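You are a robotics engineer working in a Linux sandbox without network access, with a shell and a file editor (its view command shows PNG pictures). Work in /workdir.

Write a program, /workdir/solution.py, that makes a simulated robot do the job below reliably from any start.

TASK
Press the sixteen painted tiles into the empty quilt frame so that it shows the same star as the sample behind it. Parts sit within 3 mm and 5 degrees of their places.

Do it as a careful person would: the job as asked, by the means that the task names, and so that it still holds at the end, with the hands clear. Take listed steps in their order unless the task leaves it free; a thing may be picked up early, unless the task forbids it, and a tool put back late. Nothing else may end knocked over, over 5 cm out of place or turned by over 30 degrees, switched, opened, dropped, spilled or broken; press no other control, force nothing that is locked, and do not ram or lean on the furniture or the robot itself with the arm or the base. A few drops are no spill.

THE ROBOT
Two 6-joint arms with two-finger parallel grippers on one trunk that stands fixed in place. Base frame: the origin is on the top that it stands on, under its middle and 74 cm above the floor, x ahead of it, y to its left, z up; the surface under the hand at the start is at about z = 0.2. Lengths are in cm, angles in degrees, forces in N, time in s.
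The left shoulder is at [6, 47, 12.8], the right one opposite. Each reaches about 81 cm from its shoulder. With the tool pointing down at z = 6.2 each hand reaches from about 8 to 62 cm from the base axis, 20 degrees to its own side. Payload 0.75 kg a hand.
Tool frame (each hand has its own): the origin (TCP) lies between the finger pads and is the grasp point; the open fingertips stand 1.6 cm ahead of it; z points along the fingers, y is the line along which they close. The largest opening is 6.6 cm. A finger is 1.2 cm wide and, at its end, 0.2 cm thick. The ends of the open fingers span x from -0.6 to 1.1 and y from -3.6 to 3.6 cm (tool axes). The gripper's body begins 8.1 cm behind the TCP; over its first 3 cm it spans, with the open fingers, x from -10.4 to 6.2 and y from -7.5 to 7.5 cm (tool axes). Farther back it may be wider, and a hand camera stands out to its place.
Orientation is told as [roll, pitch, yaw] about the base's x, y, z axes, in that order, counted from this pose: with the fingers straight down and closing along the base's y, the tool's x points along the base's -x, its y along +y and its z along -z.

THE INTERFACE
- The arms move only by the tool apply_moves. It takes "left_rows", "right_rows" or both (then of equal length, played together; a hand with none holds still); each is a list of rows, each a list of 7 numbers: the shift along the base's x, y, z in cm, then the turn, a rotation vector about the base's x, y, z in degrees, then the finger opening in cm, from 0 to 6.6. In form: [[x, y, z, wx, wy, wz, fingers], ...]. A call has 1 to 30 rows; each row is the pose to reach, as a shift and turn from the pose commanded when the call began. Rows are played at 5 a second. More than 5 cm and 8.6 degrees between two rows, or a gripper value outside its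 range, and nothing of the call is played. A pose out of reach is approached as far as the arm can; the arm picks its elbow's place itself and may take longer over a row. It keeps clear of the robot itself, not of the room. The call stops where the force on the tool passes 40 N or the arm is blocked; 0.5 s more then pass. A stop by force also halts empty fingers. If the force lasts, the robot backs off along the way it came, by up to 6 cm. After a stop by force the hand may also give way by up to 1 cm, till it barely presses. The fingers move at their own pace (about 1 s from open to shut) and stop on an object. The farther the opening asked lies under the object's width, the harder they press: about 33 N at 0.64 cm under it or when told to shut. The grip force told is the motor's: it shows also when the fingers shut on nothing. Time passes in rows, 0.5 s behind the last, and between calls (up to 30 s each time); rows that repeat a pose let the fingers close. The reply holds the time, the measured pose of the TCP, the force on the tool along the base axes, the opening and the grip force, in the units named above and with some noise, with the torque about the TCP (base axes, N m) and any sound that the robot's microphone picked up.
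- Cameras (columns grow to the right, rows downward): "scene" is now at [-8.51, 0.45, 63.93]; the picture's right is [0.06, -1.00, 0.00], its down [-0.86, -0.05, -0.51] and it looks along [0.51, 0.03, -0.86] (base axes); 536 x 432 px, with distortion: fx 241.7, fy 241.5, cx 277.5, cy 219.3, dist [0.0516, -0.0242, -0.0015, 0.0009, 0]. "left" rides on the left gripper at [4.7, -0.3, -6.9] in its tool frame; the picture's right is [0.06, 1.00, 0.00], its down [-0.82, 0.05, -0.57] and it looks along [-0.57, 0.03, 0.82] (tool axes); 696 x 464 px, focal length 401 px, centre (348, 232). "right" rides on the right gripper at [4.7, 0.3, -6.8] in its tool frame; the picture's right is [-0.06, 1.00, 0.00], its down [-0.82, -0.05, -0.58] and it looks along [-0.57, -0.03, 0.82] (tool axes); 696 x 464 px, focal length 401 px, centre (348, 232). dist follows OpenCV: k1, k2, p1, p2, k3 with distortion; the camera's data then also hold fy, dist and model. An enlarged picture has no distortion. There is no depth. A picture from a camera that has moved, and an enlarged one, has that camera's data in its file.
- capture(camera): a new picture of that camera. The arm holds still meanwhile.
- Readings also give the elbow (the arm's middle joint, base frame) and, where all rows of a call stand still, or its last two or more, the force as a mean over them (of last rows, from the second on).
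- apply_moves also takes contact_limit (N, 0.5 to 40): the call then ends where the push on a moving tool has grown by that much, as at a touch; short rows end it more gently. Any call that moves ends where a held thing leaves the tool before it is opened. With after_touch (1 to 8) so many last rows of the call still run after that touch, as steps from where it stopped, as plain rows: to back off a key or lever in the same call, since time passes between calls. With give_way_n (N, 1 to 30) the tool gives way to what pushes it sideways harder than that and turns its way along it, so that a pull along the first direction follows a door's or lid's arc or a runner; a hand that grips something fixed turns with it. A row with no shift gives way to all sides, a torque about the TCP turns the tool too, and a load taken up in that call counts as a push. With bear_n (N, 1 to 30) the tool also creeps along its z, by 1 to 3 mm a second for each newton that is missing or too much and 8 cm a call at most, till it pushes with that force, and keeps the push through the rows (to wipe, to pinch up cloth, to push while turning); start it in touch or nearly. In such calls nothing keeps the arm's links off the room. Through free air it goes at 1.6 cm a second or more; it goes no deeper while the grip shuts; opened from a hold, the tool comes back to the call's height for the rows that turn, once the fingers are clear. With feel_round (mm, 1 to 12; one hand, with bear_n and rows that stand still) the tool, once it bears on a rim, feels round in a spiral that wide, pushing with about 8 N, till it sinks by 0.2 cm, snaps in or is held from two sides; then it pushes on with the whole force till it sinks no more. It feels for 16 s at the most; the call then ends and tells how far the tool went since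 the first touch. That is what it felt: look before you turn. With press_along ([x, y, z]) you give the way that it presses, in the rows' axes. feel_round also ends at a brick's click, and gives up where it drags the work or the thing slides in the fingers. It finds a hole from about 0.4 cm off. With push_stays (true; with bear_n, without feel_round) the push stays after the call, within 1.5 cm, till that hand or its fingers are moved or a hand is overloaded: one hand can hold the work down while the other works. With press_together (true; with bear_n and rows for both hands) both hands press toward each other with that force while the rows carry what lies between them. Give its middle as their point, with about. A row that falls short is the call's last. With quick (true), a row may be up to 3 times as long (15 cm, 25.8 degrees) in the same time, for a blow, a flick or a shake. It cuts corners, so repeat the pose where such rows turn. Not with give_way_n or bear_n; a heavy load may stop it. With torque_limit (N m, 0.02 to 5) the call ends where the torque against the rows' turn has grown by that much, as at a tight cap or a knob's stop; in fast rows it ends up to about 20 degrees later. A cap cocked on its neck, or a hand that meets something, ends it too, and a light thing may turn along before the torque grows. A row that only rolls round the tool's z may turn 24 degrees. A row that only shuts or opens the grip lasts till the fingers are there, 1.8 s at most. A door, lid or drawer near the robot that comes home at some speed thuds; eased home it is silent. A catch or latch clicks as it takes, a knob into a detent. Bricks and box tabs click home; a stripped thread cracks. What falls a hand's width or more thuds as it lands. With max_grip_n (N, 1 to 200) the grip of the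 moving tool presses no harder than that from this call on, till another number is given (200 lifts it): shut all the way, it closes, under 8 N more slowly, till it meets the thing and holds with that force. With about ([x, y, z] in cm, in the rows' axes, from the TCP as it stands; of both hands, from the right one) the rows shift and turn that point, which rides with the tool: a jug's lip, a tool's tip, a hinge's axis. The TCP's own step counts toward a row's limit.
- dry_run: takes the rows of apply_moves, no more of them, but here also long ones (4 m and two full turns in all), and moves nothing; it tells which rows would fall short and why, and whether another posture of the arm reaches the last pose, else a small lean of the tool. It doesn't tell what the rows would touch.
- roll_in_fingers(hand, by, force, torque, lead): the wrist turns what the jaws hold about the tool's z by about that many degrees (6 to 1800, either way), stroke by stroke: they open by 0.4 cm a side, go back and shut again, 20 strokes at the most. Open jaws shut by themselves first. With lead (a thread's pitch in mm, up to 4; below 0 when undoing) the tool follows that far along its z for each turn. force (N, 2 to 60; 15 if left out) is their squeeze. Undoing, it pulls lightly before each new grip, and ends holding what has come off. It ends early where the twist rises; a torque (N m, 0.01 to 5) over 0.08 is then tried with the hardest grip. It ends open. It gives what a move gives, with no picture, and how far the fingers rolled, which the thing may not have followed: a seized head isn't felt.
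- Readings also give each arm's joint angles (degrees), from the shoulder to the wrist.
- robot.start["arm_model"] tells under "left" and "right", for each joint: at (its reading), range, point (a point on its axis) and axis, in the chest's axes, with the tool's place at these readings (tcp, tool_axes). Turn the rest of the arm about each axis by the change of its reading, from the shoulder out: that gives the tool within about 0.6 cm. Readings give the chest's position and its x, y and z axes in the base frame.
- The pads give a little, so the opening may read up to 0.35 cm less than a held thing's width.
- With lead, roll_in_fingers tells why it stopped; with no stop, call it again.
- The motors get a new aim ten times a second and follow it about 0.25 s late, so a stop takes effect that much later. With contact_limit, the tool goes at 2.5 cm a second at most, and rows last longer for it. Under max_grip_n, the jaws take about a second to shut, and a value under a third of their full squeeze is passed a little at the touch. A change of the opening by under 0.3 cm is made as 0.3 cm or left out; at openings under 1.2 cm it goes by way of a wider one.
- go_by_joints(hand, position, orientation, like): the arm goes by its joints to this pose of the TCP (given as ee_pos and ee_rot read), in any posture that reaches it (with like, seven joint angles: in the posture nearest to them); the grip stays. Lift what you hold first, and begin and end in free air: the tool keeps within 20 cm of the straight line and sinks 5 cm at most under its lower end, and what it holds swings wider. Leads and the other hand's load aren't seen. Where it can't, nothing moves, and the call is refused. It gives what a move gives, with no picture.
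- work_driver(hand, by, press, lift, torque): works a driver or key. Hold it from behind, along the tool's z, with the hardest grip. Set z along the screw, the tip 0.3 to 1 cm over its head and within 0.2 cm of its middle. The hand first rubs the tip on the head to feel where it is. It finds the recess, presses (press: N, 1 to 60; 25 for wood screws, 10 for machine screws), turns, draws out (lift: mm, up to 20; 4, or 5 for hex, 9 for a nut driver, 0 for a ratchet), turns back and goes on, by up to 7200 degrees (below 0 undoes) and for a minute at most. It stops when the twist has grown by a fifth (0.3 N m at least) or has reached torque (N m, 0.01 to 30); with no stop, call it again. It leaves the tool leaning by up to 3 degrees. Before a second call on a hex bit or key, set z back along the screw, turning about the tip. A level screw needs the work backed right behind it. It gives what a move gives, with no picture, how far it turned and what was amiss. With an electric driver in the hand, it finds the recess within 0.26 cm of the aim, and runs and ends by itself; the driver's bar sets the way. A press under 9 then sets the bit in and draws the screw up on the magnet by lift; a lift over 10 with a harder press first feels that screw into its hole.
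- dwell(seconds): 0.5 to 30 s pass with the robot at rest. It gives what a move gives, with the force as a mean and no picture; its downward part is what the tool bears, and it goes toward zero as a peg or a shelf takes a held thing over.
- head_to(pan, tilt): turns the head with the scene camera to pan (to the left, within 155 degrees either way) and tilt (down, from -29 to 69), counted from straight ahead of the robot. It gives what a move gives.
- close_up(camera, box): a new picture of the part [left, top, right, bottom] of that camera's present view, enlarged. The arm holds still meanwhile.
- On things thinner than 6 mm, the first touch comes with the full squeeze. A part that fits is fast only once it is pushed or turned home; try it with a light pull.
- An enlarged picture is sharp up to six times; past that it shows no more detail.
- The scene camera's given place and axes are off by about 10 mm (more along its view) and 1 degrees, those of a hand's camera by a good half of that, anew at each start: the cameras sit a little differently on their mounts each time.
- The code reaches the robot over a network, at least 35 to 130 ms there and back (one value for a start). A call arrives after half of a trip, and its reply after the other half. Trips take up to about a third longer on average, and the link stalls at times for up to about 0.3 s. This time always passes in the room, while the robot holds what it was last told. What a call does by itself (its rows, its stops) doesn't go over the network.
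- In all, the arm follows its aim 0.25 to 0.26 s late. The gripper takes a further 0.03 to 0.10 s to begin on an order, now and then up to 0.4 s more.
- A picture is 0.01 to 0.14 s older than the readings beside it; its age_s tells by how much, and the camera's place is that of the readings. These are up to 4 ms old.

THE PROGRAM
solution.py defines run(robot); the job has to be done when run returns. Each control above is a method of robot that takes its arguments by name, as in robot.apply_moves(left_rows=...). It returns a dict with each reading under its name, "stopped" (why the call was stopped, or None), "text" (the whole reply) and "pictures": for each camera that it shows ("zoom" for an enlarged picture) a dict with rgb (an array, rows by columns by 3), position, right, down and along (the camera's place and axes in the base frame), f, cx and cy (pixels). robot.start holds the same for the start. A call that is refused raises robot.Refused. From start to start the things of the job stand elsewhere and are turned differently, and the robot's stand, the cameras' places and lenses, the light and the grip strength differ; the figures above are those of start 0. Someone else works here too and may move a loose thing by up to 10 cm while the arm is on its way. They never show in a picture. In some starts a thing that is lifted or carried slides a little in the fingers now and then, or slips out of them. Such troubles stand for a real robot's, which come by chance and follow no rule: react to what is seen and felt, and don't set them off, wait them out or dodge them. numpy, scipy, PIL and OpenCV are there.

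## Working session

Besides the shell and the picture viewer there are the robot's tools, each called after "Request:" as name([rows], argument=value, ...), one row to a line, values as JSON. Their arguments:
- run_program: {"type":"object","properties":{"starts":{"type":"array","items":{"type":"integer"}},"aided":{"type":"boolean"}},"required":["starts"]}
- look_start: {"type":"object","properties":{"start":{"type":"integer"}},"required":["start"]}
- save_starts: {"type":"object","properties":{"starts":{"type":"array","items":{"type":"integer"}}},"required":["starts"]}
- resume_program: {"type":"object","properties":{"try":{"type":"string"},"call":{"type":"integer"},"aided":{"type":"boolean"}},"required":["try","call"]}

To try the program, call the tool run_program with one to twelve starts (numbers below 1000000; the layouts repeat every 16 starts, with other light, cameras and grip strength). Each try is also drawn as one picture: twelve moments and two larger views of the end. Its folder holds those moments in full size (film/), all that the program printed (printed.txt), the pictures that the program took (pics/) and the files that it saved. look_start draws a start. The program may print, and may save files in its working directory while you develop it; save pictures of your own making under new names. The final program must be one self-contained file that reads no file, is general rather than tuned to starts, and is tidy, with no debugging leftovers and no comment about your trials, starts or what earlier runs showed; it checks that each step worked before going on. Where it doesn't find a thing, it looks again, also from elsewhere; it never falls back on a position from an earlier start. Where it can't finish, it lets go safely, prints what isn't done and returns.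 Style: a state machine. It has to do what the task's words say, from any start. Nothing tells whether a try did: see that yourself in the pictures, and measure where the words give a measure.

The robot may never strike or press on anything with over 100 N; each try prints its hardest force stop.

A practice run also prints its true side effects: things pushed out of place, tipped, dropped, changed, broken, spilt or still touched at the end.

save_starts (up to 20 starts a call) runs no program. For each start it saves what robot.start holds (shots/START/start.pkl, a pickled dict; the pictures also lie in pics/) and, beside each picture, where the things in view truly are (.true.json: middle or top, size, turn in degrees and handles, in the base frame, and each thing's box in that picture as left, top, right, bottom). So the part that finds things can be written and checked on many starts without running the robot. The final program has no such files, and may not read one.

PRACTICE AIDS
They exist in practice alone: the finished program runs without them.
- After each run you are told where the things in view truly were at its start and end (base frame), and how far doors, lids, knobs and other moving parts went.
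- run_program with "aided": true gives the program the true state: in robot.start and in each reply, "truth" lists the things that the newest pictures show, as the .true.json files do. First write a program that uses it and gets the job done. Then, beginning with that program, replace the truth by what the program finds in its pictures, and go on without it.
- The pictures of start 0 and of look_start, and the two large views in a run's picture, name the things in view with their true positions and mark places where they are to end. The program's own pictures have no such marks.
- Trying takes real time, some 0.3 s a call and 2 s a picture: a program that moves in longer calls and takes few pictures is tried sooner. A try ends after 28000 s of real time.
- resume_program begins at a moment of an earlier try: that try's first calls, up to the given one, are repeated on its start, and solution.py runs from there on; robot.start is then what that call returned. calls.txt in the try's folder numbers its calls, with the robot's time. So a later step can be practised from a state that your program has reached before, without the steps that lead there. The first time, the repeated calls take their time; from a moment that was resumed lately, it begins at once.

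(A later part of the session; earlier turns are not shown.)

```bash
cd /workdir; cat src/d_tiles.py src/f_arm.py
```

```text
COLOURS = ("red", "green", "blue")
PAINT = 4.465


def log_colours(rgb):
    """log(R/G), log(B/G) and log brightness, which keep paints apart under any light."""
    logs = np.log(np.maximum(rgb, 0) + 4)
    return np.stack([logs[..., 0] - logs[..., 1], logs[..., 2] - logs[..., 1], logs.max(-1)], -1)


def is_colour(rgb, name):
    red, blue, light = np.moveaxis(log_colours(rgb), -1, 0)
    lit = light > np.log(38)
    if name == "red":
        return lit & (red > 0.7) & (blue > -0.33)
    if name == "green":
        return lit & (red < -0.23) & (blue < -0.12) & (blue > -0.6)
    if name == "blue":
        return lit & (blue - red > 0.38) & (red < -0.03) & (blue > 0.15)
    if name == "yellow":
        return lit & (blue < -0.68) & (red > 0.05) & (red < 0.44)
    return (light > np.log(85)) & (red > -0.12) & (red < 0.2) & (blue > -0.3) & (blue < 0.06)


def partner(colour):
    return "yellow" if colour == "blue" else "cream"


TILE_EDGES = join_edges([square_edges(np.zeros(3), PAINT, 1, 0.16),
                         Edges.of([((-1.9, 1.9, 0), (1.9, -1.9, 0), (-1, -1, 0))], 0.2)])
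ON_COLOUR = TILE_EDGES.points[:, :2].sum(1) > -0.01
# Blur shifts the seen edges of light and dark paint unequally, which must not pass for a tilt.
TILE_SLACK = 0.12 * np.array([(x * x - y * y, 2 * x * y) for x, y, _ in TILE_EDGES.outward])
HALF_POINTS = np.array([[x, y, 0] for x in np.linspace(-1.2, 1.9, 9) for y in np.linspace(-1.2, 1.9, 9)
                        if x + y > 0.6])


def paint_share(view, pose, colour, hidden=None):
    """How much of what can be seen of a tile's two halves has the right paint, and their colours."""
    shares, paints = [], []
    for name, points in ((colour, HALF_POINTS), (partner(colour), -HALF_POINTS)):
        pixels = view.project(apply(pose, points))
        pixels = pixels[view.contains(pixels)]
        if hidden is not None and len(pixels):
            pixels = pixels[view.sample(pixels, hidden) == 0]
        seen = view.sample(pixels) if len(pixels) > 3 else np.zeros((1, 3))
        right = is_colour(seen, name)
        shares.append(right.mean())
        paints.append(np.percentile(seen[right], 60, axis=0) if right.any() else None)
    return min(shares), paints


def find_paint_ends(view, pixels, normals, reach, paints, hidden):
    """Where each given paint ends outward near the given pixels."""
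    steps, colours, line = profiles(view, pixels, normals, reach.max() + 2)
    strength = 2 * np.linalg.norm(gaussian_filter1d(colours, 1.5, axis=1, order=1), axis=2)
    unlike = (log_colours(colours) - log_colours(paints)[:, None]) / (0.2, 0.17, 0.35)
    alike = np.exp(-0.5 * (unlike ** 2).sum(2))
    inside = np.minimum(np.roll(alike, 5, axis=1), np.roll(alike, 8, axis=1))
    outside = np.minimum(np.roll(alike, -3, axis=1), np.roll(alike, -6, axis=1))
    allowed = (np.abs(steps) <= reach[:, None]) & view.contains(line, 3) & (inside > 0.12)
    if hidden is not None:
        allowed &= view.sample(line, hidden) == 0
    offsets, heights = peaks(steps, strength, allowed * (inside + 0.3) * (1.1 - outside))
    return offsets, heights > 6


def fit_tile(view, guess, spread, reach, colour, hidden=None):
    """A tile's pose in the camera's axes, from the outline and the diagonal of its painted face."""
    pose, result = guess, Fit(guess, 0.0)
    for stage in [r for r in (1.2, 0.7, 0.35) if r < reach * 1.5] + [0.15, 0.07]:
        _, paints = paint_share(view, pose, colour, hidden)
        pixels, normals, scale = TILE_EDGES.in_picture(view, pose)
        shown = view.contains(pixels, 6)
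        if hidden is not None:
            shown &= view.sample(pixels - 3 * normals, hidden) == 0
        if paints[0] is None or paints[1] is None or shown.sum() < 30:
            return Fit(guess, 0.0)
        pixels, normals, reaches = pixels[shown], normals[shown], np.clip(stage * scale[shown], 1.8, 60)
        offsets, found = find_paint_ends(view, pixels, normals, reaches,
                                         np.where(ON_COLOUR[shown, None], *paints), hidden)
        targets = pixels + normals * offsets[:, None]
        noise = np.maximum(reaches[found] / 2.5, 0.7) if stage > 0.1 else np.full(found.sum(), 0.7)
        used = np.flatnonzero(shown)[found]
        pose, misses, covariance = solve_pose(view, pose, TILE_EDGES.points[used], targets[found], normals[found],
                                              noise, guess, spread, TILE_SLACK[used] * scale[used, None])
        good = int((np.abs(misses) < 1).sum())
        result = Fit(pose, good / max(shown.sum(), 70), good, covariance)
    result.support *= min(1.0, paint_share(view, pose, colour, hidden)[0] / 0.8)
    return result


def coloured_triangles(view, least_area=60):
    """The red, green and blue triangles of a picture as (colour, three corner pixels)."""
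    smooth = cv2.GaussianBlur(view.rgb, (0, 0), 0.9)
    triangles = []
    for colour in COLOURS:
        mask = cv2.morphologyEx(is_colour(smooth, colour).astype(np.uint8), cv2.MORPH_OPEN, np.ones((2, 2), np.uint8))
        for outline in cv2.findContours(mask, cv2.RETR_EXTERNAL, cv2.CHAIN_APPROX_NONE)[0]:
            area = cv2.contourArea(outline)
            if area < least_area or not view.contains(outline[:, 0], 1).all():
                continue
            enclosed, corners = cv2.minEnclosingTriangle(cv2.convexHull(outline).astype(np.float32))
            if area > 0.74 * enclosed:
                triangles.append((colour, corners[:, 0].astype(float)))
    return triangles


def on_level(view, camera, pixels, height):
    """Where the rays through pixels meet a level plane."""
    rays = view.rays(pixels) @ camera[:3, :3].T
    return camera[:3, 3] + rays * ((height - camera[2, 3]) / np.minimum(rays[..., 2:], -1e-3))


def tile_on_level(view, camera, corners, height):
    """The pose of a level tile whose coloured half has these corner pixels, and that half's size."""
    points = on_level(view, camera, corners, height)
    opposite = np.linalg.norm(np.roll(points, 1, 0) - np.roll(points, 2, 0), axis=1)
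    tip, one, other = np.roll(points, -opposite.argmax(), 0)
    middle, diagonal = (one + other) / 2, unit(one - other)
    toward = np.cross(UP, diagonal) * np.sign(np.cross(UP, diagonal) @ (tip - middle))
    size = np.sqrt(abs(np.cross(one - tip, other - tip)[2]))
    return rigid(rot_z(np.arctan2(toward[1], toward[0]) - 45 * DEG), middle), size


@dataclass(eq=False)
class Tile:
    """A tile and its pose in the base frame; its colour is None unless it faces up."""
    colour: str
    pose: np.ndarray
    support: float = 1.0

    @property
    def place(self):
        return self.pose[:3, 3]

    @property
    def face_up(self):
        return slope(self.pose) < 55 * DEG

    @property
    def face_down(self):
        return slope(self.pose) > 135 * DEG


def find_tiles(view, camera):
    """The face-up tiles in a distant picture, each fitted as lying on the table."""
    tiles = []
    for colour, corners in coloured_triangles(view):
        pose, size = tile_on_level(view, camera, corners, THICK)
        if 0.6 < size / PAINT < 1.4:
            spread = np.array([1 * DEG, 1 * DEG, 8 * DEG, 0.5, 0.5, 0.1])
            fits = [fit_tile(view, inverse(camera) @ pose, spread * (lean, lean, 1, 1, 1, 1), 0.7, colour)
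                    for lean in (1, 15)]
            fit = fits[1] if fits[1].support > fits[0].support + 0.2 else fits[0]
            if fit.support > 0.45:
                tiles.append(Tile(colour, camera @ fit.pose, fit.support))
    return tiles


def find_near_tiles(view, camera, hidden, expected):
    """The tiles in a hand's picture, however they lie; one expected tile is also sought directly."""
    guesses = [(expected.colour, expected.pose, reach) for reach in (0.35, 1.2)]
    for colour, corners in coloured_triangles(view, 1500):
        size = tile_on_level(view, camera, corners, THICK)[1]
        height = camera[2, 3] - (camera[2, 3] - THICK) * PAINT / max(size, 1)
        guesses.append((colour, tile_on_level(view, camera, corners, height)[0], 0.7))
    tiles = []
    for colour, pose, reach in guesses:
        for lean in (2 * DEG, 15 * DEG):
            spread = np.array([lean, lean, 8 * DEG, 1, 1, 0.8])
            fit = fit_tile(view, inverse(camera) @ pose, spread, reach, colour, hidden)
            if fit.support > 0.5:
                tiles.append(Tile(colour, camera @ fit.pose, fit.support))
            if fit.support > 0.75:
                break
    return distinct(tiles)


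def distinct(tiles):
    """The best sighting of each tile."""
    kept = []
    for tile in sorted(tiles, key=lambda tile: -tile.support):
        if all(np.linalg.norm(tile.place - other.place) > 2 for other in kept):
            kept.append(tile)
    return kept


def search_frame(view, camera):
    """A first guess at the frame's pose in the base frame, by matching its grid to a plan view."""
    step = 0.3
    xs, ys = np.arange(5, 70, step), np.arange(-40, 40, step)
    plan = np.stack([*np.meshgrid(xs, ys, indexing="ij"), np.full((len(xs), len(ys)), FRAME_TOP)], -1)
    plan = view.sample(view.project(apply(inverse(camera), plan)), view.rgb[..., 1].copy())
    axis = np.arange(-52, 53) * step
    grid = np.stack(np.meshgrid(axis, axis, indexing="ij"), -1)
    best = (0.0, None)
    for turn in np.arange(-44, 45, 2) * DEG:
        local = grid @ rot_z(turn)[:2, :2]
        on_wall = (np.abs((local + PITCH / 2) % PITCH - PITCH / 2) < (PITCH - POCKET) / 2).any(-1)
        pattern = on_wall & (np.abs(local) < FRAME_SIDE / 2).all(-1)
        _, score, _, (j, i) = cv2.minMaxLoc(cv2.matchTemplate(plan, pattern.astype(np.float32), cv2.TM_CCOEFF_NORMED))
        if score > best[0]:
            best = (score, rigid(rot_z(turn), (xs[i + 52], ys[j + 52], FRAME_TOP)))
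    return best[1] if best[0] > 0.35 else None


def sample_lattice(centres, seed, legs):
    """The picture-to-lattice homography grown from one tile, and the lattice places of its members."""
    to_lattice = np.linalg.inv(np.r_[np.c_[legs * PITCH / TILE, seed], [[0, 0, 1]]])
    for radius in (1.3, 2.3, 3.3, 3.3):
        places = cv2.perspectiveTransform(centres[None], to_lattice)[0]
        members = (np.abs(places - places.round()).max(1) < 0.28) & (np.abs(places).max(1) < radius)
        if members.sum() < 6:
            return None, np.zeros((0, 2))
        to_lattice = cv2.findHomography(centres[members], places[members].round())[0]
        if to_lattice is None:
            return None, np.zeros((0, 2))
    return to_lattice, places[members].round()


def read_sample(view, camera, frame):
    """The sample's pattern as {cell: (colour, turn)} and its board's pose, or None if unreadable."""
    halves = []
    for _, corners in coloured_triangles(view):
        local = apply(inverse(frame), on_level(view, camera, corners.mean(0), THICK))
        if local[0] > FRAME_SIDE / 2:
            opposite = np.linalg.norm(np.roll(corners, 1, 0) - np.roll(corners, 2, 0), axis=1)
            tip, one, other = np.roll(corners, -opposite.argmax(), 0)
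            across, down = sorted((one - tip, other - tip), key=lambda leg: abs(unit(leg)[1]))
            halves.append(((one + other) / 2, np.c_[across * np.sign(across[0]), down * np.sign(down[1])] * 1.04))
    centres = np.array([centre for centre, _ in halves])
    lattices = [sample_lattice(centres, *half) for half in halves]
    lattices = [(h, places) for h, places in lattices if len(places) >= 12 and (np.ptp(places, axis=0) == 3).all()]
    if not lattices:
        return None
    to_lattice, places = max(lattices, key=lambda lattice: len(lattice[1]))

    def pixels_of(points):
        lattice = places.min(0) + 1.5 - points[:, 1::-1] / PITCH
        return cv2.perspectiveTransform(lattice[None], np.linalg.inv(to_lattice))[0]

    pattern = {}
    for cell in CELLS:
        readings = []
        for turn in np.arange(4) * 90 * DEG:
            half = (HALF_POINTS + HALF_POINTS.mean(0)) / 2 @ rot_z(turn).T
            one, other = (view.sample(pixels_of(cell_centre(cell) + sign * half)) for sign in (1, -1))
            readings += [(min(is_colour(one, colour).mean(), is_colour(other, partner(colour)).mean()), colour, turn)
                         for colour in COLOURS]
        runner_up, best = sorted(readings)[-2:]
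        if best[0] < 0.65 or best[0] - runner_up[0] < 0.15:
            return None
        pattern[cell] = best[1:]
    points = np.array([cell_centre(cell) for cell in CELLS])
    _, turn, place = cv2.solvePnP(points, view.rays(pixels_of(points))[:, :2].copy(), np.eye(3), None,
                                  flags=cv2.SOLVEPNP_IPPE)
    return pattern, camera @ from_vector(np.r_[turn.ravel(), place.ravel()])


# ---------------------------------------------------------------- the arms

OPEN, SHUT = 6.6, 0.0
TOOL_ON_WRIST = np.array([[0.0, 0, 1], [0, 1, 0], [-1, 0, 0]])
WAIST, SHOULDER, ELBOW, TWIST, BEND, ROLL = range(6)
LOWEST = np.array([-165, -150, 22, -110, 12, -165]) * DEG
HIGHEST = np.array([165, -14, 156, 110, 118, 165]) * DEG


def within_limits(q, slack=0.0):
    return bool((q > LOWEST - slack).all() and (q < HIGHEST + slack).all())


class Interrupted(Exception):
    """A move ended early: the hand met something or lost what it held."""


class Linkage:
    """An arm's nominal kinematics: waist, shoulder, elbow and a wrist of twist, bend and roll."""

    def __init__(self, model, chest):
        points = np.array(model["point"], float)
        self.shoulder = points[1] + chest
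        self.upper = np.linalg.norm(points[3] - points[1])
        self.fore = np.linalg.norm(points[5] - points[3])
        self.hand = np.linalg.norm(model["tcp"] - points[5])

    def forward(self, q):
        upper = rot_z(q[WAIST]) @ rot_y(q[SHOULDER])
        fore = upper @ rot_y(q[ELBOW])
        tool = fore @ rot_x(q[TWIST]) @ rot_y(q[BEND]) @ rot_x(q[ROLL]) @ TOOL_ON_WRIST
        return rigid(tool, self.shoulder + upper[:, 0] * self.upper + fore[:, 0] * self.fore + tool[:, 2] * self.hand)

    def rows_between(self, start, goal, length, angle):
        """How many steps of at most this length and angle lie between two postures."""
        return max(np.divide(apart(self.forward(start), self.forward(goal)), (length, angle)))

    def load(self, q):
        """The shoulder's load, as a share of that with the arm held out level."""
        return (2 * self.upper * np.cos(q[SHOULDER]) + self.fore * np.cos(q[SHOULDER] + q[ELBOW])) \
            / (2 * self.upper + self.fore)

    def solve(self, pose):
        """The joint angles for a pose; out of reach, those of the stretched arm."""
        wrist = pose[:3, 3] - pose[:3, 2] * self.hand - self.shoulder
        waist = np.arctan2(wrist[1], wrist[0])
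        cosine = (wrist @ wrist - self.upper ** 2 - self.fore ** 2) / (2 * self.upper * self.fore)
        elbow = np.arccos(np.clip(cosine, -1, 1))
        shoulder = -np.arctan2(wrist[2], np.hypot(*wrist[:2])) \
            - np.arctan2(self.fore * np.sin(elbow), self.upper + self.fore * np.cos(elbow))
        rest = (rot_z(waist) @ rot_y(shoulder + elbow)).T @ pose[:3, :3] @ TOOL_ON_WRIST.T
        return np.array([waist, shoulder, elbow, np.arctan2(rest[1, 0], -rest[2, 0]),
                         np.arccos(np.clip(rest[0, 0], -1, 1)), np.arctan2(rest[0, 1], rest[0, 2])])


class Calibration:
    """Where the hand truly is for given motor angles: joint, base and tool offsets in a Kalman filter."""

    PRIOR = np.r_[np.array([1.5, 1.5, 1.5, 3, 3, 3]) * DEG, np.array([0.3, 0.3, 1.5]) * DEG, 2, 2, 0.5,
                  spread_of(0.6 * DEG, 0.2)]
    DRIFT = np.r_[np.full(6, 0.015 * DEG), np.zeros(12)]
    FLOOR = spread_of(0.07 * DEG, 0.02)

    def __init__(self, linkage):
        self.linkage = linkage
        self.covariance = np.diag(self.PRIOR ** 2)
        self.set(np.zeros(18))

    def set(self, state):
        self.state, self.base, self.tool = state, from_vector(state[6:12]), from_vector(state[12:])

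    def pose(self, q):
        return self.base @ self.linkage.forward(q + self.state[:6]) @ self.tool

    def joints(self, pose):
        return self.linkage.solve(inverse(self.base) @ pose @ inverse(self.tool)) - self.state[:6]

    def learn(self, q, thing, seen, covariance):
        """Take in that a thing of known pose was seen at a pose in the tool's axes."""
        def miss(state):
            self.set(state)
            return to_vector(inverse(thing) @ self.pose(q) @ seen)

        start, state = self.state, self.state
        prior, noise = self.covariance + np.diag(self.DRIFT ** 2), covariance + np.diag(self.FLOOR ** 2)
        for _ in range(3):
            base = miss(state)
            jacobian = np.array([(miss(state + step) - base) / 1e-4 for step in np.eye(18) * 1e-4]).T
            gain = prior @ jacobian.T @ np.linalg.inv(jacobian @ prior @ jacobian.T + noise)
            state = start - gain @ (base + jacobian @ (start - state))
        self.covariance = (np.eye(18) - gain @ jacobian) @ prior
        self.set(state)


class Arm:
    """One arm with its hand and camera.

    Each joint trails its command by up to a friction band. The arm keeps track of where in that
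    band each command stands (its play) and leads the joints by it, so that they arrive."""

    def __init__(self, robot, name):
        self.robot, self.name = robot, name
        self.side = 1 if name == "left" else -1
        self.linkage = Linkage(robot.start["arm_model"][name], np.array(robot.start["chest position"], float))
        self.model = Calibration(self.linkage)
        self.friction = np.array([0.33, 0.9, 0.4, 0.12, 0.1, 0.3]) * DEG
        self.opening = OPEN
        self.tool_in_camera = None
        self.take_readings(robot.start)
        self.aim, self.play = self.q, np.zeros(6)

    def take_readings(self, reply):
        turn = Rotation.from_euler("xyz", reply[self.name + "_ee_rot"], degrees=True).as_matrix()
        self.reading = rigid(turn @ TOOL_DOWN, reply[self.name + "_ee_pos"])
        self.q = self.linkage.solve(self.reading)
        self.width = reply[self.name + "_grip_width"]
        self.upward_force = reply[self.name + "_contact_force"][2]

    @property
    def pose(self):
        return self.model.pose(self.q)

    @property
    def holding(self):
        return self.opening == SHUT and self.width > 1

    def band(self, q):
        return self.friction * np.r_[1, max(self.linkage.load(q), 0.25), 1, 1, 1, 1]

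    def row(self, origin, pose):
        turn = Rotation.from_matrix(pose[:3, :3] @ origin[:3, :3].T).as_rotvec(degrees=True)
        return [float(value) for value in (*(pose[:3, 3] - origin[:3, 3]), *turn, self.opening)]

    def can_reach(self, pose):
        """Ask the robot whether the arm can go on to a pose nearby without meeting its own body."""
        row = self.row(self.linkage.forward(self.aim + self.play), self.linkage.forward(self.model.joints(pose)))
        return "fall short" not in self.robot.dry_run(**{self.name + "_rows": [row]})["text"]

    def send(self, commands, opening=None):
        """Play joint commands as rows."""
        self.opening = self.opening if opening is None else opening
        before = self.aim + self.play
        origin, poses = self.linkage.forward(before), []
        for command in commands:
            count = 1 + int(self.linkage.rows_between(before, command, 4.0, 7 * DEG))
            poses += [self.linkage.forward(q) for q in np.linspace(before, command, count + 1)[1:]]
            before = command
        while poses:
            rows = []
            for pose in poses[:30]:
                rows.append(self.row(origin, pose))
                if np.linalg.norm(rows[-1][3:6]) > 165:
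                    break
            reply = self.robot.apply_moves(**{self.name + "_rows": rows})
            self.take_readings(reply)
            if reply["stopped"]:
                self.aim, self.play = self.q, np.zeros(6)
                raise Interrupted(reply["stopped"])
            origin, poses = poses[len(rows) - 1], poses[len(rows):]

    def follow(self, path, opening=None, touching=False):
        """Take the joints through a list of angles, each joint led by its friction band.

        When touching, the aim stays beyond where the hand has got to, so that it keeps pushing."""
        commands, play, before = [], self.play, self.aim
        for q in path:
            lead = np.where(np.abs(q - before) > 1e-5, np.sign(q - before) * self.band(q), play)
            if not commands and np.abs(lead - play).max() > 0.3 * DEG:
                commands.append(before + play + 0.85 * (lead - play))
            commands.append(q + lead)
            before, play = q, lead
        start = self.q
        self.send(commands + commands[-1:], opening)
        if touching:
            self.aim, self.play = path[-1], play
        else:
            slid = np.abs(self.q - start) > 0.4 * DEG
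            rest = np.clip(commands[-1] - self.q, -self.band(self.q), self.band(self.q))
            self.aim, self.play = self.q, np.where(slid, (rest + 2 * play) / 3, rest)

    def glide(self, pose, pace=0.8, opening=None, touching=False):
        """A short move to a pose, easing in at about pace cm a row."""
        goal = self.model.joints(pose)
        if not within_limits(goal, 8 * DEG) or np.abs(goal - self.aim).max() > 60 * DEG:
            raise Interrupted("the pose is out of reach")
        count = 1 + int(self.linkage.rows_between(self.aim, goal, pace, 3 * DEG))
        shares = 1 - (1 - np.arange(1, count + 1) / count) ** 1.5
        self.follow([self.aim + (goal - self.aim) * share for share in shares], opening, touching)

    def settle(self, pose, tolerance, pace=0.8):
        """Glide to a pose, and again while the readings miss it. Tells whether it got there."""
        for _ in range(3):
            self.glide(pose, pace)
            distance, angle = apart(self.pose, pose)
            if distance < tolerance and angle < 1.5 * DEG:
                return True
        return distance < 2 * tolerance

    def rise(self, height):
        """Go straight up; where that is beyond reach, draw in toward the shoulder as well."""
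        inward = unit((self.linkage.shoulder - self.pose[:3, 3]) * (1, 1, 0))
        poses = (rigid(place=height * UP + back * inward) @ self.pose for back in np.arange(0, 6, 0.5))
        self.glide(next((pose for pose in poses if self.model.joints(pose)[ELBOW] > 20 * DEG), self.pose))

    def relax(self):
        """Take back the push, so that the hand stays where it is when the fingers open."""
        command = self.aim + self.play
        q = self.q
        self.send([command + (q - command) * share for share in (0.5, 0.85, 1, 1)])
        self.aim, self.play = self.q, q - self.q

    def set_fingers(self, opening):
        self.send([self.aim + self.play], opening)

    def measure_friction(self):
        """Find each joint's band from the motion that is lost on turning back."""
        swing = np.array([1.2 * self.side, -1.8, 1.5, 1.2, 1.2, 1.5]) * DEG
        middle, lags = self.aim + self.play, []
        for sign in (1, -1, 1, -1, 1, -1):
            command, goal = self.aim + self.play, middle + sign * swing
            self.send([command + (goal - command) * share for share in (0.4, 0.7, 0.9, 1, 1)])
            self.aim, self.play = self.q, goal - self.q
            lags.append(self.play * np.sign(sign * swing))
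        self.friction *= np.clip(np.mean(lags, axis=0), 0.06 * DEG, 1.3 * DEG) / self.band(self.q)
        self.play = -np.sign(swing) * self.band(self.q)

    def look(self):
        return View(self.robot.capture(camera=self.name)["pictures"][self.name])

    @property
    def camera(self):
        return self.pose @ inverse(self.tool_in_camera)

    def fingers(self):
        return finger_bodies(self.tool_in_camera, self.width)
```

```bash
cd /workdir; cat dev/trace.py dev/toss.py dev/build.sh dev/sum.sh dev/t13.py dev/lib.py
```

```text
import time as _time
np.set_printoptions(precision=2,suppress=True,linewidth=200)
_F=open('trace.txt','w',buffering=1); _U=spread_of(DEG,1); _S={'t':0,'n':0,'p':0}
def _log(*a): print(*a,file=_F)
def _hook(r,n,k): return getattr(r,n)(**k)
class _Spy:
    def __init__(s,r): s.r=r; s.start=r.start; s.Refused=r.Refused
    def __getattr__(s,n):
        def f(**k):
            _S['n']+=1
            try: out=_hook(s.r,n,k)
            except s.r.Refused as e: _log('   REFUSED',n,e); raise
            if out.get('time'): _S['t']=out['time']
            if out.get('stopped'): _log('   STOPPED',out['stopped'])
            for l in out.get('text','').split('\n'):
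                if n=='apply_moves' and not l.startswith(('stopped in','left_','right_','chest','head','time','right joints','left joints','stops so far')): _log('   TEXT',l[:200])
            if n=='dry_run' and 'short' in out['text']: _log('   DRY',out['text'][:150])
            if n=='apply_moves': _S['last']=out
            return out
        return f
def _wrap(cls,name,after):
    old=getattr(cls,name)
    def new(self,*a,**k):
        r=old(self,*a,**k); after(self,r,*a,**k); return r
    setattr(cls,name,new)
def _state(name):
    old=getattr(Quilter,name)
    def new(self):
        _log(f'{name.upper()} t={_S["t"]:.0f} call={_S["n"]}'); self._in=name; t=_time.process_time()
        try: r=old(self)
        except Interrupted as e: _log('   INTERRUPTED',e); raise
        T=self.table; j=self.job
        if name=='survey':
            _log('  filled',len(T.filled),'rechecked',self.rechecked,'strays',[x[:2,3] for x in T.strays])
            _log('  loose',len(T.loose),' '.join(f'{str(x.colour)[0]}({x.place[0]:.0f},{x.place[1]:.0f},{x.place[2]:.1f}|{x.support:.1f})' for x in T.loose))
        if name=='calibrate': _log('  friction',self.arm.friction/DEG,'offsets',self.arm.model.state[:6]/DEG)
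        if name=='plan' and j: _log(f'  job {j.arm.name} {j.tile.colour} {j.tile.place} slope {slope(j.tile.pose)/DEG:.0f} {'PUSH' if j.pushed else ''} -> {j.cell or j.target[:3,3]} lean {180-slope(j.grasp)/DEG:.0f} effort {T.effort(j.arm,j.tile.pose@j.grasp,j.tile):.1f}+{T.effort(j.arm,j.target@j.grasp,j.tile):.1f} cpu {_time.process_time()-t:.1f}')
        if name=='release' and j.cell: _log('  lies',to_vector(inverse(j.target)@j.tile.pose)/_U)
        return r
    setattr(Quilter,name,new)
for _s in State:
    if _s is not State.DONE: _state(_s.name.lower())
_ff=fit_frame
def fit_frame(view,guess,*a,**k):
    f=_ff(view,guess,*a,**k); _S['ff']=(f.support,f.count,to_vector(inverse(guess)@f.pose)/_U); return f
_wrap(Quilter,'sight_frame',lambda s,r,*a,**k:_log('  frame',r,round(_S['ff'][0],2),*_S['ff'][1:]))
_fn=find_near_tiles
def find_near_tiles(view,camera,hidden,exp):
    r=_fn(view,camera,hidden,exp)
    near=[t for t in r if np.linalg.norm(t.place-exp.place)<3]
    _log('  tiles',len(r),*[f'{t.support:.2f} {to_vector(inverse(exp.pose)@t.pose)/_U} z={t.place[2]:.2f}' for t in near]); return r
_wrap(Quilter,'sight_held',lambda s,r,*a:_log('  held',r,to_vector(s.job.grasp@s.held)/_U,s.arm.width))
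_Q=[]
_wrap(Surprise,'find_stray',lambda s,r,p:_log('  stray',p,'->',r and f'{r.colour} {r.place} slope {slope(r.pose)/DEG:.0f} low {apply(r.pose,tile_corners())[:,2].min():.2f} sup {r.support:.2f}'))
_wrap(Surprise,'find_again',lambda s,r,t:_log('  again',r is not None and to_vector(inverse(t.pose)@r)/_U))
def _moved(arm,r,path,opening=None,touching=False):
    q=_Q[0]
    if q._in=='insert' and q.held is not None: _log('    ',to_vector(q.underside())/_U)
    elif q._in=='press' and touching: _log('     press',round((arm.pose-q.job.target@shift(z=GRIP_DEPTH)@q.job.grasp)[2,3],2),_S['last'][arm.name+'_contact_force'])
    else:
        e=(arm.pose-arm.model.pose(path[-1]))[:3,3]
        if np.linalg.norm(e)>.5: _log('     miss',e,len(path))
_wrap(Arm,'follow',_moved)
import pickle as _pk
_P=open('fits.pkl','wb')
def _dump(kind):
    old=getattr(Quilter,kind)
    def new(self,view,*a,**k):
        arm=self.arm; T=self.table; j=self.job
        _pk.dump(dict(kind=kind,state=self._in,strays=list(T.strays),board=T.board,call=_S['n'],sum=int(view.rgb.astype(np.int64).sum()),arm=arm.name,camera=arm.camera,tic=arm.tool_in_camera,width=arm.width,held=self.held,
            tile=j and (j.tile.colour,j.tile.pose),grasp=j and j.grasp,target=j and j.target,cell=j and j.cell,frame=T.frame,filled=set(T.filled),pattern=T.pattern,loose=[(t.colour,t.pose) for t in T.loose]),_P); _P.flush()
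        return old(self,view,*a,**k)
    setattr(Quilter,kind,new)
for _k in ('sight_tile','sight_held','sight_frame','hand_surprise'): _dump(_k)
def run(robot):
    _Q.append(Quilter(_Spy(robot))); _Q[0].run()


import random as _rn
MOST_RECOVERIES=60; MOST_STEPS=1000
_carry=Quilter.carry
def _toss(self):
    job,arm,T=self.job,self.arm,self.table
    if self.tries==0 and job.cell is not None and _S['p']<7 and _S.get('last_toss')!=len(T.filled) and _rn.random()<.5:
        _S['p']+=1; _S['last_toss']=len(T.filled); self._in='toss'
        self.lift_clear(arm)
        for _ in range(200):
            f=_rn.random()
            place=arm.pose[:3,3]*(1-f)+job.target[:3,3]*f; place[2]=_rn.uniform(7.5,10.5)
            pose=rigid(rot_z(_rn.uniform(0,6.28))@rot_y(_rn.uniform(25,50)*DEG*_rn.choice((-1,1)))@TOOL_DOWN,place)
            if T.effort(arm,pose,job.tile)<2: break
        else: return _carry(self)
        self.travel(arm,pose); arm.set_fingers(6.2); _log('TOSS',job.tile.colour,place,round(slope(pose@self.held)/DEG))
        arm.rise(3); arm.set_fingers(SHUT)
        raise Interrupted('tossed')
    return _carry(self)
Quilter.carry=_toss
#!/bin/bash
cd /workdir; cat src/[a-z]_*.py $1 > solution.py; python3 -m py_compile solution.py
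#!/bin/bash
for d in "$@"; do echo "== $d: $(grep -E "^[A-Z]" $d/trace.txt | awk '{print $1}' | sort | uniq -c | awk '{printf "%s:%s ",substr($2,1,5),$1}') slips $(grep -c 'STOPPED.*left the tool' $d/trace.txt)"; grep -E "DRY|STOPPED|REFUSED|INTERR|TEXT|held False" $d/trace.txt | grep -v "left the tool" | cut -c1-170; done
exec(open('/workdir/dev/lib.py').read())
import re
ims=[]
for d in sys.argv[2:]:
    R=[r for r in records(d) if r['kind']=='hand_surprise' and r['state']=='inspect']
    P=[np.array(m.split(),float) for m in re.findall(r'  stray \[(.*?)\]',open(d+'/trace.txt').read())]
    for k,(r,p) in enumerate(zip(R,P)):
        if sys.argv[1]!='all' and f'{d[-2:]}.{k}' not in sys.argv[1].split(','): continue
        v,T,me,su=surprise_of(r); t=su.find_stray(p); im=v.rgb.astype(np.uint8).copy()
        txt=f'{d[-2:]}.{k} '+(f'{t.colour} s{slope(t.pose)/DEG:.0f} low{apply(t.pose,tile_corners())[:,2].min():.1f} q{t.support:.2f}' if t else 'NONE')
        if t: draw(im,v,r['camera'],t)
        c=v.project(apply(inverse(r['camera']),t.place if t else p)).round().astype(int); im=cv2.getRectSubPix(im,(260,260),tuple(map(float,c)))
        cv2.putText(im,txt,(2,14),0,.45,(0,255,0),1); ims.append(im)
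montage(ims,6)
import glob,json,pickle,sys,os,time
_src=''.join(open(f).read() for f in sorted(glob.glob('/workdir/src/[a-z]_*.py')))
open('/tmp/_core.py','w').write(_src)
exec(compile(_src,'/tmp/_core.py','exec'))
np.set_printoptions(precision=2,suppress=True,linewidth=200)
def load(d,n):
    j=json.load(open(f'{d}/{n}.json')); j['rgb']=cv2.imread(f'{d}/{n}.png')[:,:,::-1].copy(); return j
def readpose(r,h): return rigid(Rotation.from_euler('xyz',r[h+'_ee_rot'],degrees=True).as_matrix()@TOOL_DOWN,r[h+'_ee_pos'])
def shot(s): return pickle.load(open(f'/workdir/shots/{s}/start.pkl','rb'))
def montage(ims,cols,name='/workdir/dev/a.png',scale=1):
    h=max(i.shape[0] for i in ims); w=max(i.shape[1] for i in ims)
    ims=[cv2.copyMakeBorder(np.clip(i,0,255).astype(np.uint8),0,h-i.shape[0],0,w-i.shape[1],0) for i in ims]
    while len(ims)%cols: ims.append(ims[0]*0)
    m=np.vstack([np.hstack(ims[i:i+cols]) for i in range(0,len(ims),cols)])
    cv2.imwrite(name,cv2.resize(m[:,:,::-1],None,fx=scale,fy=scale,interpolation=cv2.INTER_AREA))
def dots(im,px,col=(255,0,255),r=1):
    for p in px:
        if abs(p).max()<5000: cv2.circle(im,tuple(int(round(v)) for v in p),r,col,-1)
def records(d):
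    cache=f'/tmp/idx_{os.path.basename(d)}.pkl'
    if os.path.exists(cache): idx=pickle.load(open(cache,'rb'))
    else:
        idx={int(cv2.imread(f).astype(np.int64).sum()):os.path.basename(f)[:-4] for f in glob.glob(d+'/pics/*t.png')}; pickle.dump(idx,open(cache,'wb'))
    f=open(d+'/fits.pkl','rb'); out=[]
    while True:
        try: r=pickle.load(f)
        except EOFError: return out
        r['name']=idx.get(r['sum']); r['dir']=d; out.append(r)
def view_of(r): return View(load(r['dir']+'/pics',r['name']))
U=spread_of(DEG,1)
import re
def surveys(d):
    n=sorted((x[:-4] for x in os.listdir(d+'/pics') if x.endswith('png') and ('zoom' in x or 'scene' in x)),key=lambda x:int(x.split('_')[0]))[1:]
    out=[]
    for x in n:
        if 'scene' in x: out.append([])
        else: out[-1].append(x)
    return out
def draw(im,v,cam,t,col=(255,0,255)):
    px=v.project(apply(inverse(cam)@t.pose,tile_corners())).round().astype(np.int32)
    cv2.polylines(im,[px[4:]],True,(0,255,255),1)
    for i in range(4): cv2.line(im,tuple(px[i]),tuple(px[i+4]),(0,255,255),1)
    cv2.polylines(im,[px[:4]],True,col,1)
def surprise_of(r,without=True):
    v=view_of(r); T=Table(); T.frame=r['frame']; T.pattern=r['pattern']; T.filled=r['filled']; T.loose=[Tile(c,p) for c,p in r['loose']]
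    me=None
    if r['state']!='inspect': me=min(T.loose,key=lambda t:np.linalg.norm(t.pose-r['tile'][1]))
    return v,T,me,Surprise(v,r['camera'],T.frame,T.tiles(me),v.mask(finger_bodies(r['tic'],r['width']),3))
def show(su):
    m=su.maps; o=np.zeros((*m.shape[:2],3),np.uint8)+60
    for k,c in enumerate([(255,0,0),(0,200,0),(0,0,255),(255,255,0),(255,0,255),(255,255,255)]): o[m[...,k]>.5]=c; o[(m[...,k]==0)&(m.min(-1)<0)]=np.array(c)//3
    return o
```

```bash
cd /workdir; ls runs | tr '\n' ' '; for d in runs/01[3-8]*; do [ -f $d/trace.txt ] && echo "$d slips $(grep -c 'STOPPED.*left the tool' $d/trace.txt) stops $(grep -c 'STOPPED' $d/trace.txt) toss $(grep -c '^TOSS' $d/trace.txt) t $(grep -E '^FINISH' $d/trace.txt)"; done
```

```text
002_start1 003_start0 004_start0 006_start1 006_start10 006_start11 006_start15 007_start0 008_start0 009_start0 010_start0 011_start0 012_start0 013_start0 014_start1 014_start2 014_start3 014_start4 015_start10 015_start11 015_start12 015_start13 015_start14 015_start15 015_start5 015_start6 015_start7 015_start8 015_start9 016_start17 016_start19 016_start24 016_start26 016_start28 016_start30 017_start200 018_start33 018_start35 018_start40 018_start42 018_start44 018_start46 runs/013_start0 slips 0 stops 0 toss 0 t FINISH t=860 call=478
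runs/014_start1 slips 2 stops 2 toss 0 t FINISH t=929 call=529
runs/014_start2 slips 1 stops 1 toss 0 t FINISH t=974 call=529
runs/014_start3 slips 3 stops 3 toss 0 t FINISH t=1039 call=567
runs/014_start4 slips 0 stops 0 toss 0 t FINISH t=952 call=499
runs/015_start10 slips 0 stops 0 toss 0 t FINISH t=974 call=501
runs/015_start11 slips 0 stops 0 toss 0 t FINISH t=887 call=498
runs/015_start12 slips 0 stops 0 toss 0 t FINISH t=969 call=537
runs/015_start13 slips 0 stops 0 toss 0 t FINISH t=913 call=500
runs/015_start14 slips 0 stops 0 toss 0 t FINISH t=1016 call=571
runs/015_start15 slips 0 stops 0 toss 0 t FINISH t=990 call=519
runs/015_start5 slips 0 stops 0 toss 0 t FINISH t=901 call=492
runs/015_start6 slips 1 stops 1 toss 0 t FINISH t=914 call=514
runs/015_start7 slips 0 stops 0 toss 0 t FINISH t=908 call=493
runs/015_start8 slips 0 stops 0 toss 0 t FINISH t=1253 call=729
runs/015_start9 slips 1 stops 1 toss 0 t FINISH t=887 call=501
runs/016_start17 slips 14 stops 14 toss 0 t FINISH t=3552 call=2394
runs/016_start19 slips 14 stops 14 toss 0 t FINISH t=3323 call=2353
runs/016_start24 slips 14 stops 14 toss 0 t FINISH t=3561 call=2413
runs/016_start26 slips 14 stops 18 toss 0 t FINISH t=1725 call=989
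runs/016_start28 slips 10 stops 10 toss 0 t FINISH t=1164 call=697
runs/016_start30 slips 14 stops 14 toss 0 t FINISH t=1120 call=650
runs/018_start33 slips 0 stops 0 toss 7 t FINISH t=1355 call=778
runs/018_start35 slips 0 stops 0 toss 7 t FINISH t=1242 call=720
runs/018_start40 slips 0 stops 0 toss 2 t FINISH t=648 call=339
runs/018_start42 slips 0 stops 0 toss 7 t FINISH t=1473 call=817
runs/018_start44 slips 0 stops 1 toss 7 t FINISH t=1594 call=888
runs/018_start46 slips 1 stops 1 toss 3 t FINISH t=1376 call=743
```

```bash
cd /workdir; grep -E "^TOSS|stray |^NUDGE|PUSH|job.*None|again|STOPPED|REFUSED|DRY|filled" runs/018_start40/trace.txt | cut -c1-170 | tail -60
```

```text
  stray [35.06 -7.52  1.9 ] -> None [35.13 -8.7   1.44] slope 180 low 1.43 sup 1.00
  job right None [35.13 -8.7   1.44] slope 180  -> [ 22.81 -20.53   2.26] lean 149 effort 6.0+1.3 cpu 0.2
  again [ 1.57  0.59 -0.24 -0.47  0.1  -0.86]
  again False
  filled 2 rechecked set() strays [array([35.2 , -8.06]), array([ 32.09, -17.91])]
  stray [35.2  -8.06  1.9 ] -> None [35.02 -8.63  1.54] slope 180 low 1.54 sup 1.00
  stray [ 32.09 -17.91   1.9 ] -> red [ 30.67 -18.64   2.51] slope 27 low -0.23 sup 0.89
  job right None [35.02 -8.63  1.54] slope 180  -> [ 22.81 -20.53   2.26] lean 149 effort 12.0+1.3 cpu 0.2
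  again False
  filled 2 rechecked set() strays [array([35.45, -8.07]), array([ 32.17, -17.98])]
  stray [35.45 -8.07  1.9 ] -> None [35.06 -8.67  1.53] slope 178 low 1.44 sup 1.00
  stray [ 32.17 -17.98   1.9 ] -> red [ 30.74 -18.65   2.34] slope 22 low -0.30 sup 0.88
  job right None [35.06 -8.67  1.53] slope 178  -> [ 22.81 -20.53   2.26] lean 149 effort 18.0+1.3 cpu 0.2
  again [ 0.27  0.02 -0.03  0.23  0.36 -0.81]
  again False
  filled 2 rechecked set() strays [array([34.75, -7.5 ]), array([ 32.04, -17.85])]
  stray [34.75 -7.5   1.9 ] -> None [35.17 -8.7   1.46] slope 180 low 1.46 sup 1.00
  stray [ 32.04 -17.85   1.9 ] -> red [ 30.7 -18.7   2.4] slope 19 low -0.16 sup 0.50
  job right None [35.17 -8.7   1.46] slope 180  -> [ 22.81 -20.53   2.26] lean 149 effort 24.0+1.3 cpu 0.2
  again False
  filled 2 rechecked set() strays [array([34.89, -7.48]), array([ 32.13, -17.84])]
  stray [34.89 -7.48  1.9 ] -> None [35.08 -8.69  1.59] slope 175 low 1.31 sup 1.00
  stray [ 32.13 -17.84   1.9 ] -> red [ 30.71 -18.67   2.41] slope 22 low -0.22 sup 0.90
  job right None [35.08 -8.69  1.59] slope 175  -> [ 22.81 -20.53   2.26] lean 149 effort 5.7+1.3 cpu 0.2
  again [-0.28  0.06  3.12 -0.28 -0.06 -0.56]
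  again False
  filled 2 rechecked set() strays [array([35.26, -8.13]), array([ 34.23, -20.92])]
  stray [35.26 -8.13  1.9 ] -> None [34.99 -8.65  1.62] slope 178 low 1.54 sup 1.00
  stray [ 34.23 -20.92   1.9 ] -> red [ 35.17 -21.12   2.07] slope 1 low 0.11 sup 0.81
  job right None [34.99 -8.65  1.62] slope 178  -> [ 22.81 -20.53   2.26] lean 149 effort 11.8+1.3 cpu 0.2
  again [-0.05 -0.1   1.79  0.03 -0.29 -0.68]
  again False
  filled 2 rechecked set() strays [array([35.34, -8.12]), array([ 32.13, -17.93])]
  stray [35.34 -8.12  1.9 ] -> None [34.76 -8.66  2.39] slope 168 low 1.76 sup 1.00
  stray [ 32.13 -17.93   1.9 ] -> red [ 30.55 -18.55   2.87] slope 33 low 0.03 sup 1.00
  job right None [34.76 -8.66  2.39] slope 168  -> [ 22.81 -20.53   2.26] lean 149 effort 0.3+1.3 cpu 0.2
  again False
  filled 2 rechecked set() strays [array([34.91, -7.48]), array([ 32.03, -17.8 ])]
  stray [34.91 -7.48  1.9 ] -> None [35.04 -8.67  1.59] slope 177 low 1.40 sup 1.00
  stray [ 32.03 -17.8    1.9 ] -> red [ 30.76 -18.69   2.33] slope 21 low -0.27 sup 0.89
  job right None [35.04 -8.67  1.59] slope 177  -> [ 22.81 -20.53   2.26] lean 149 effort 18.0+1.3 cpu 0.2
  again [-0.07 -0.23  3.14 -0.27 -0.08 -0.65]
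  again False
  filled 2 rechecked set() strays [array([34.85, -7.56])]
  stray [34.85 -7.56  1.9 ] -> None [35.22 -8.68  1.27] slope 174 low 0.93 sup 1.00
  job right None [35.22 -8.68  1.27] slope 174  -> [ 22.81 -20.53   2.26] lean 149 effort 18.0+1.3 cpu 0.2
  again [ 0.03 -0.09  0.34  0.21  0.39 -0.8 ]
  again False
  filled 2 rechecked set() strays [array([35.32, -8.21])]
  stray [35.32 -8.21  1.9 ] -> None [35.13 -8.64  1.41] slope 180 low 1.39 sup 1.00
  job right None [35.13 -8.64  1.41] slope 180  -> [ 22.81 -20.53   2.26] lean 149 effort 33.0+1.3 cpu 0.2
  again [-0.03  0.26  1.82  0.18  0.54 -0.81]
  again False
  filled 2 rechecked set() strays [array([35.3 , -7.98]), array([ 32.14, -18.05])]
  stray [35.3  -7.98  1.9 ] -> None [35.04 -8.66  1.57] slope 180 low 1.57 sup 1.00
  stray [ 32.14 -18.05   1.9 ] -> red [ 30.7  -18.64   2.48] slope 25 low -0.22 sup 0.92
  job right None [35.04 -8.66  1.57] slope 180  -> [ 22.81 -20.53   2.26] lean 149 effort 39.0+1.3 cpu 0.2
  again [-0.01  0.02  0.33  0.19  0.39 -0.72]
  again False
  filled 2 rechecked set() strays []
```

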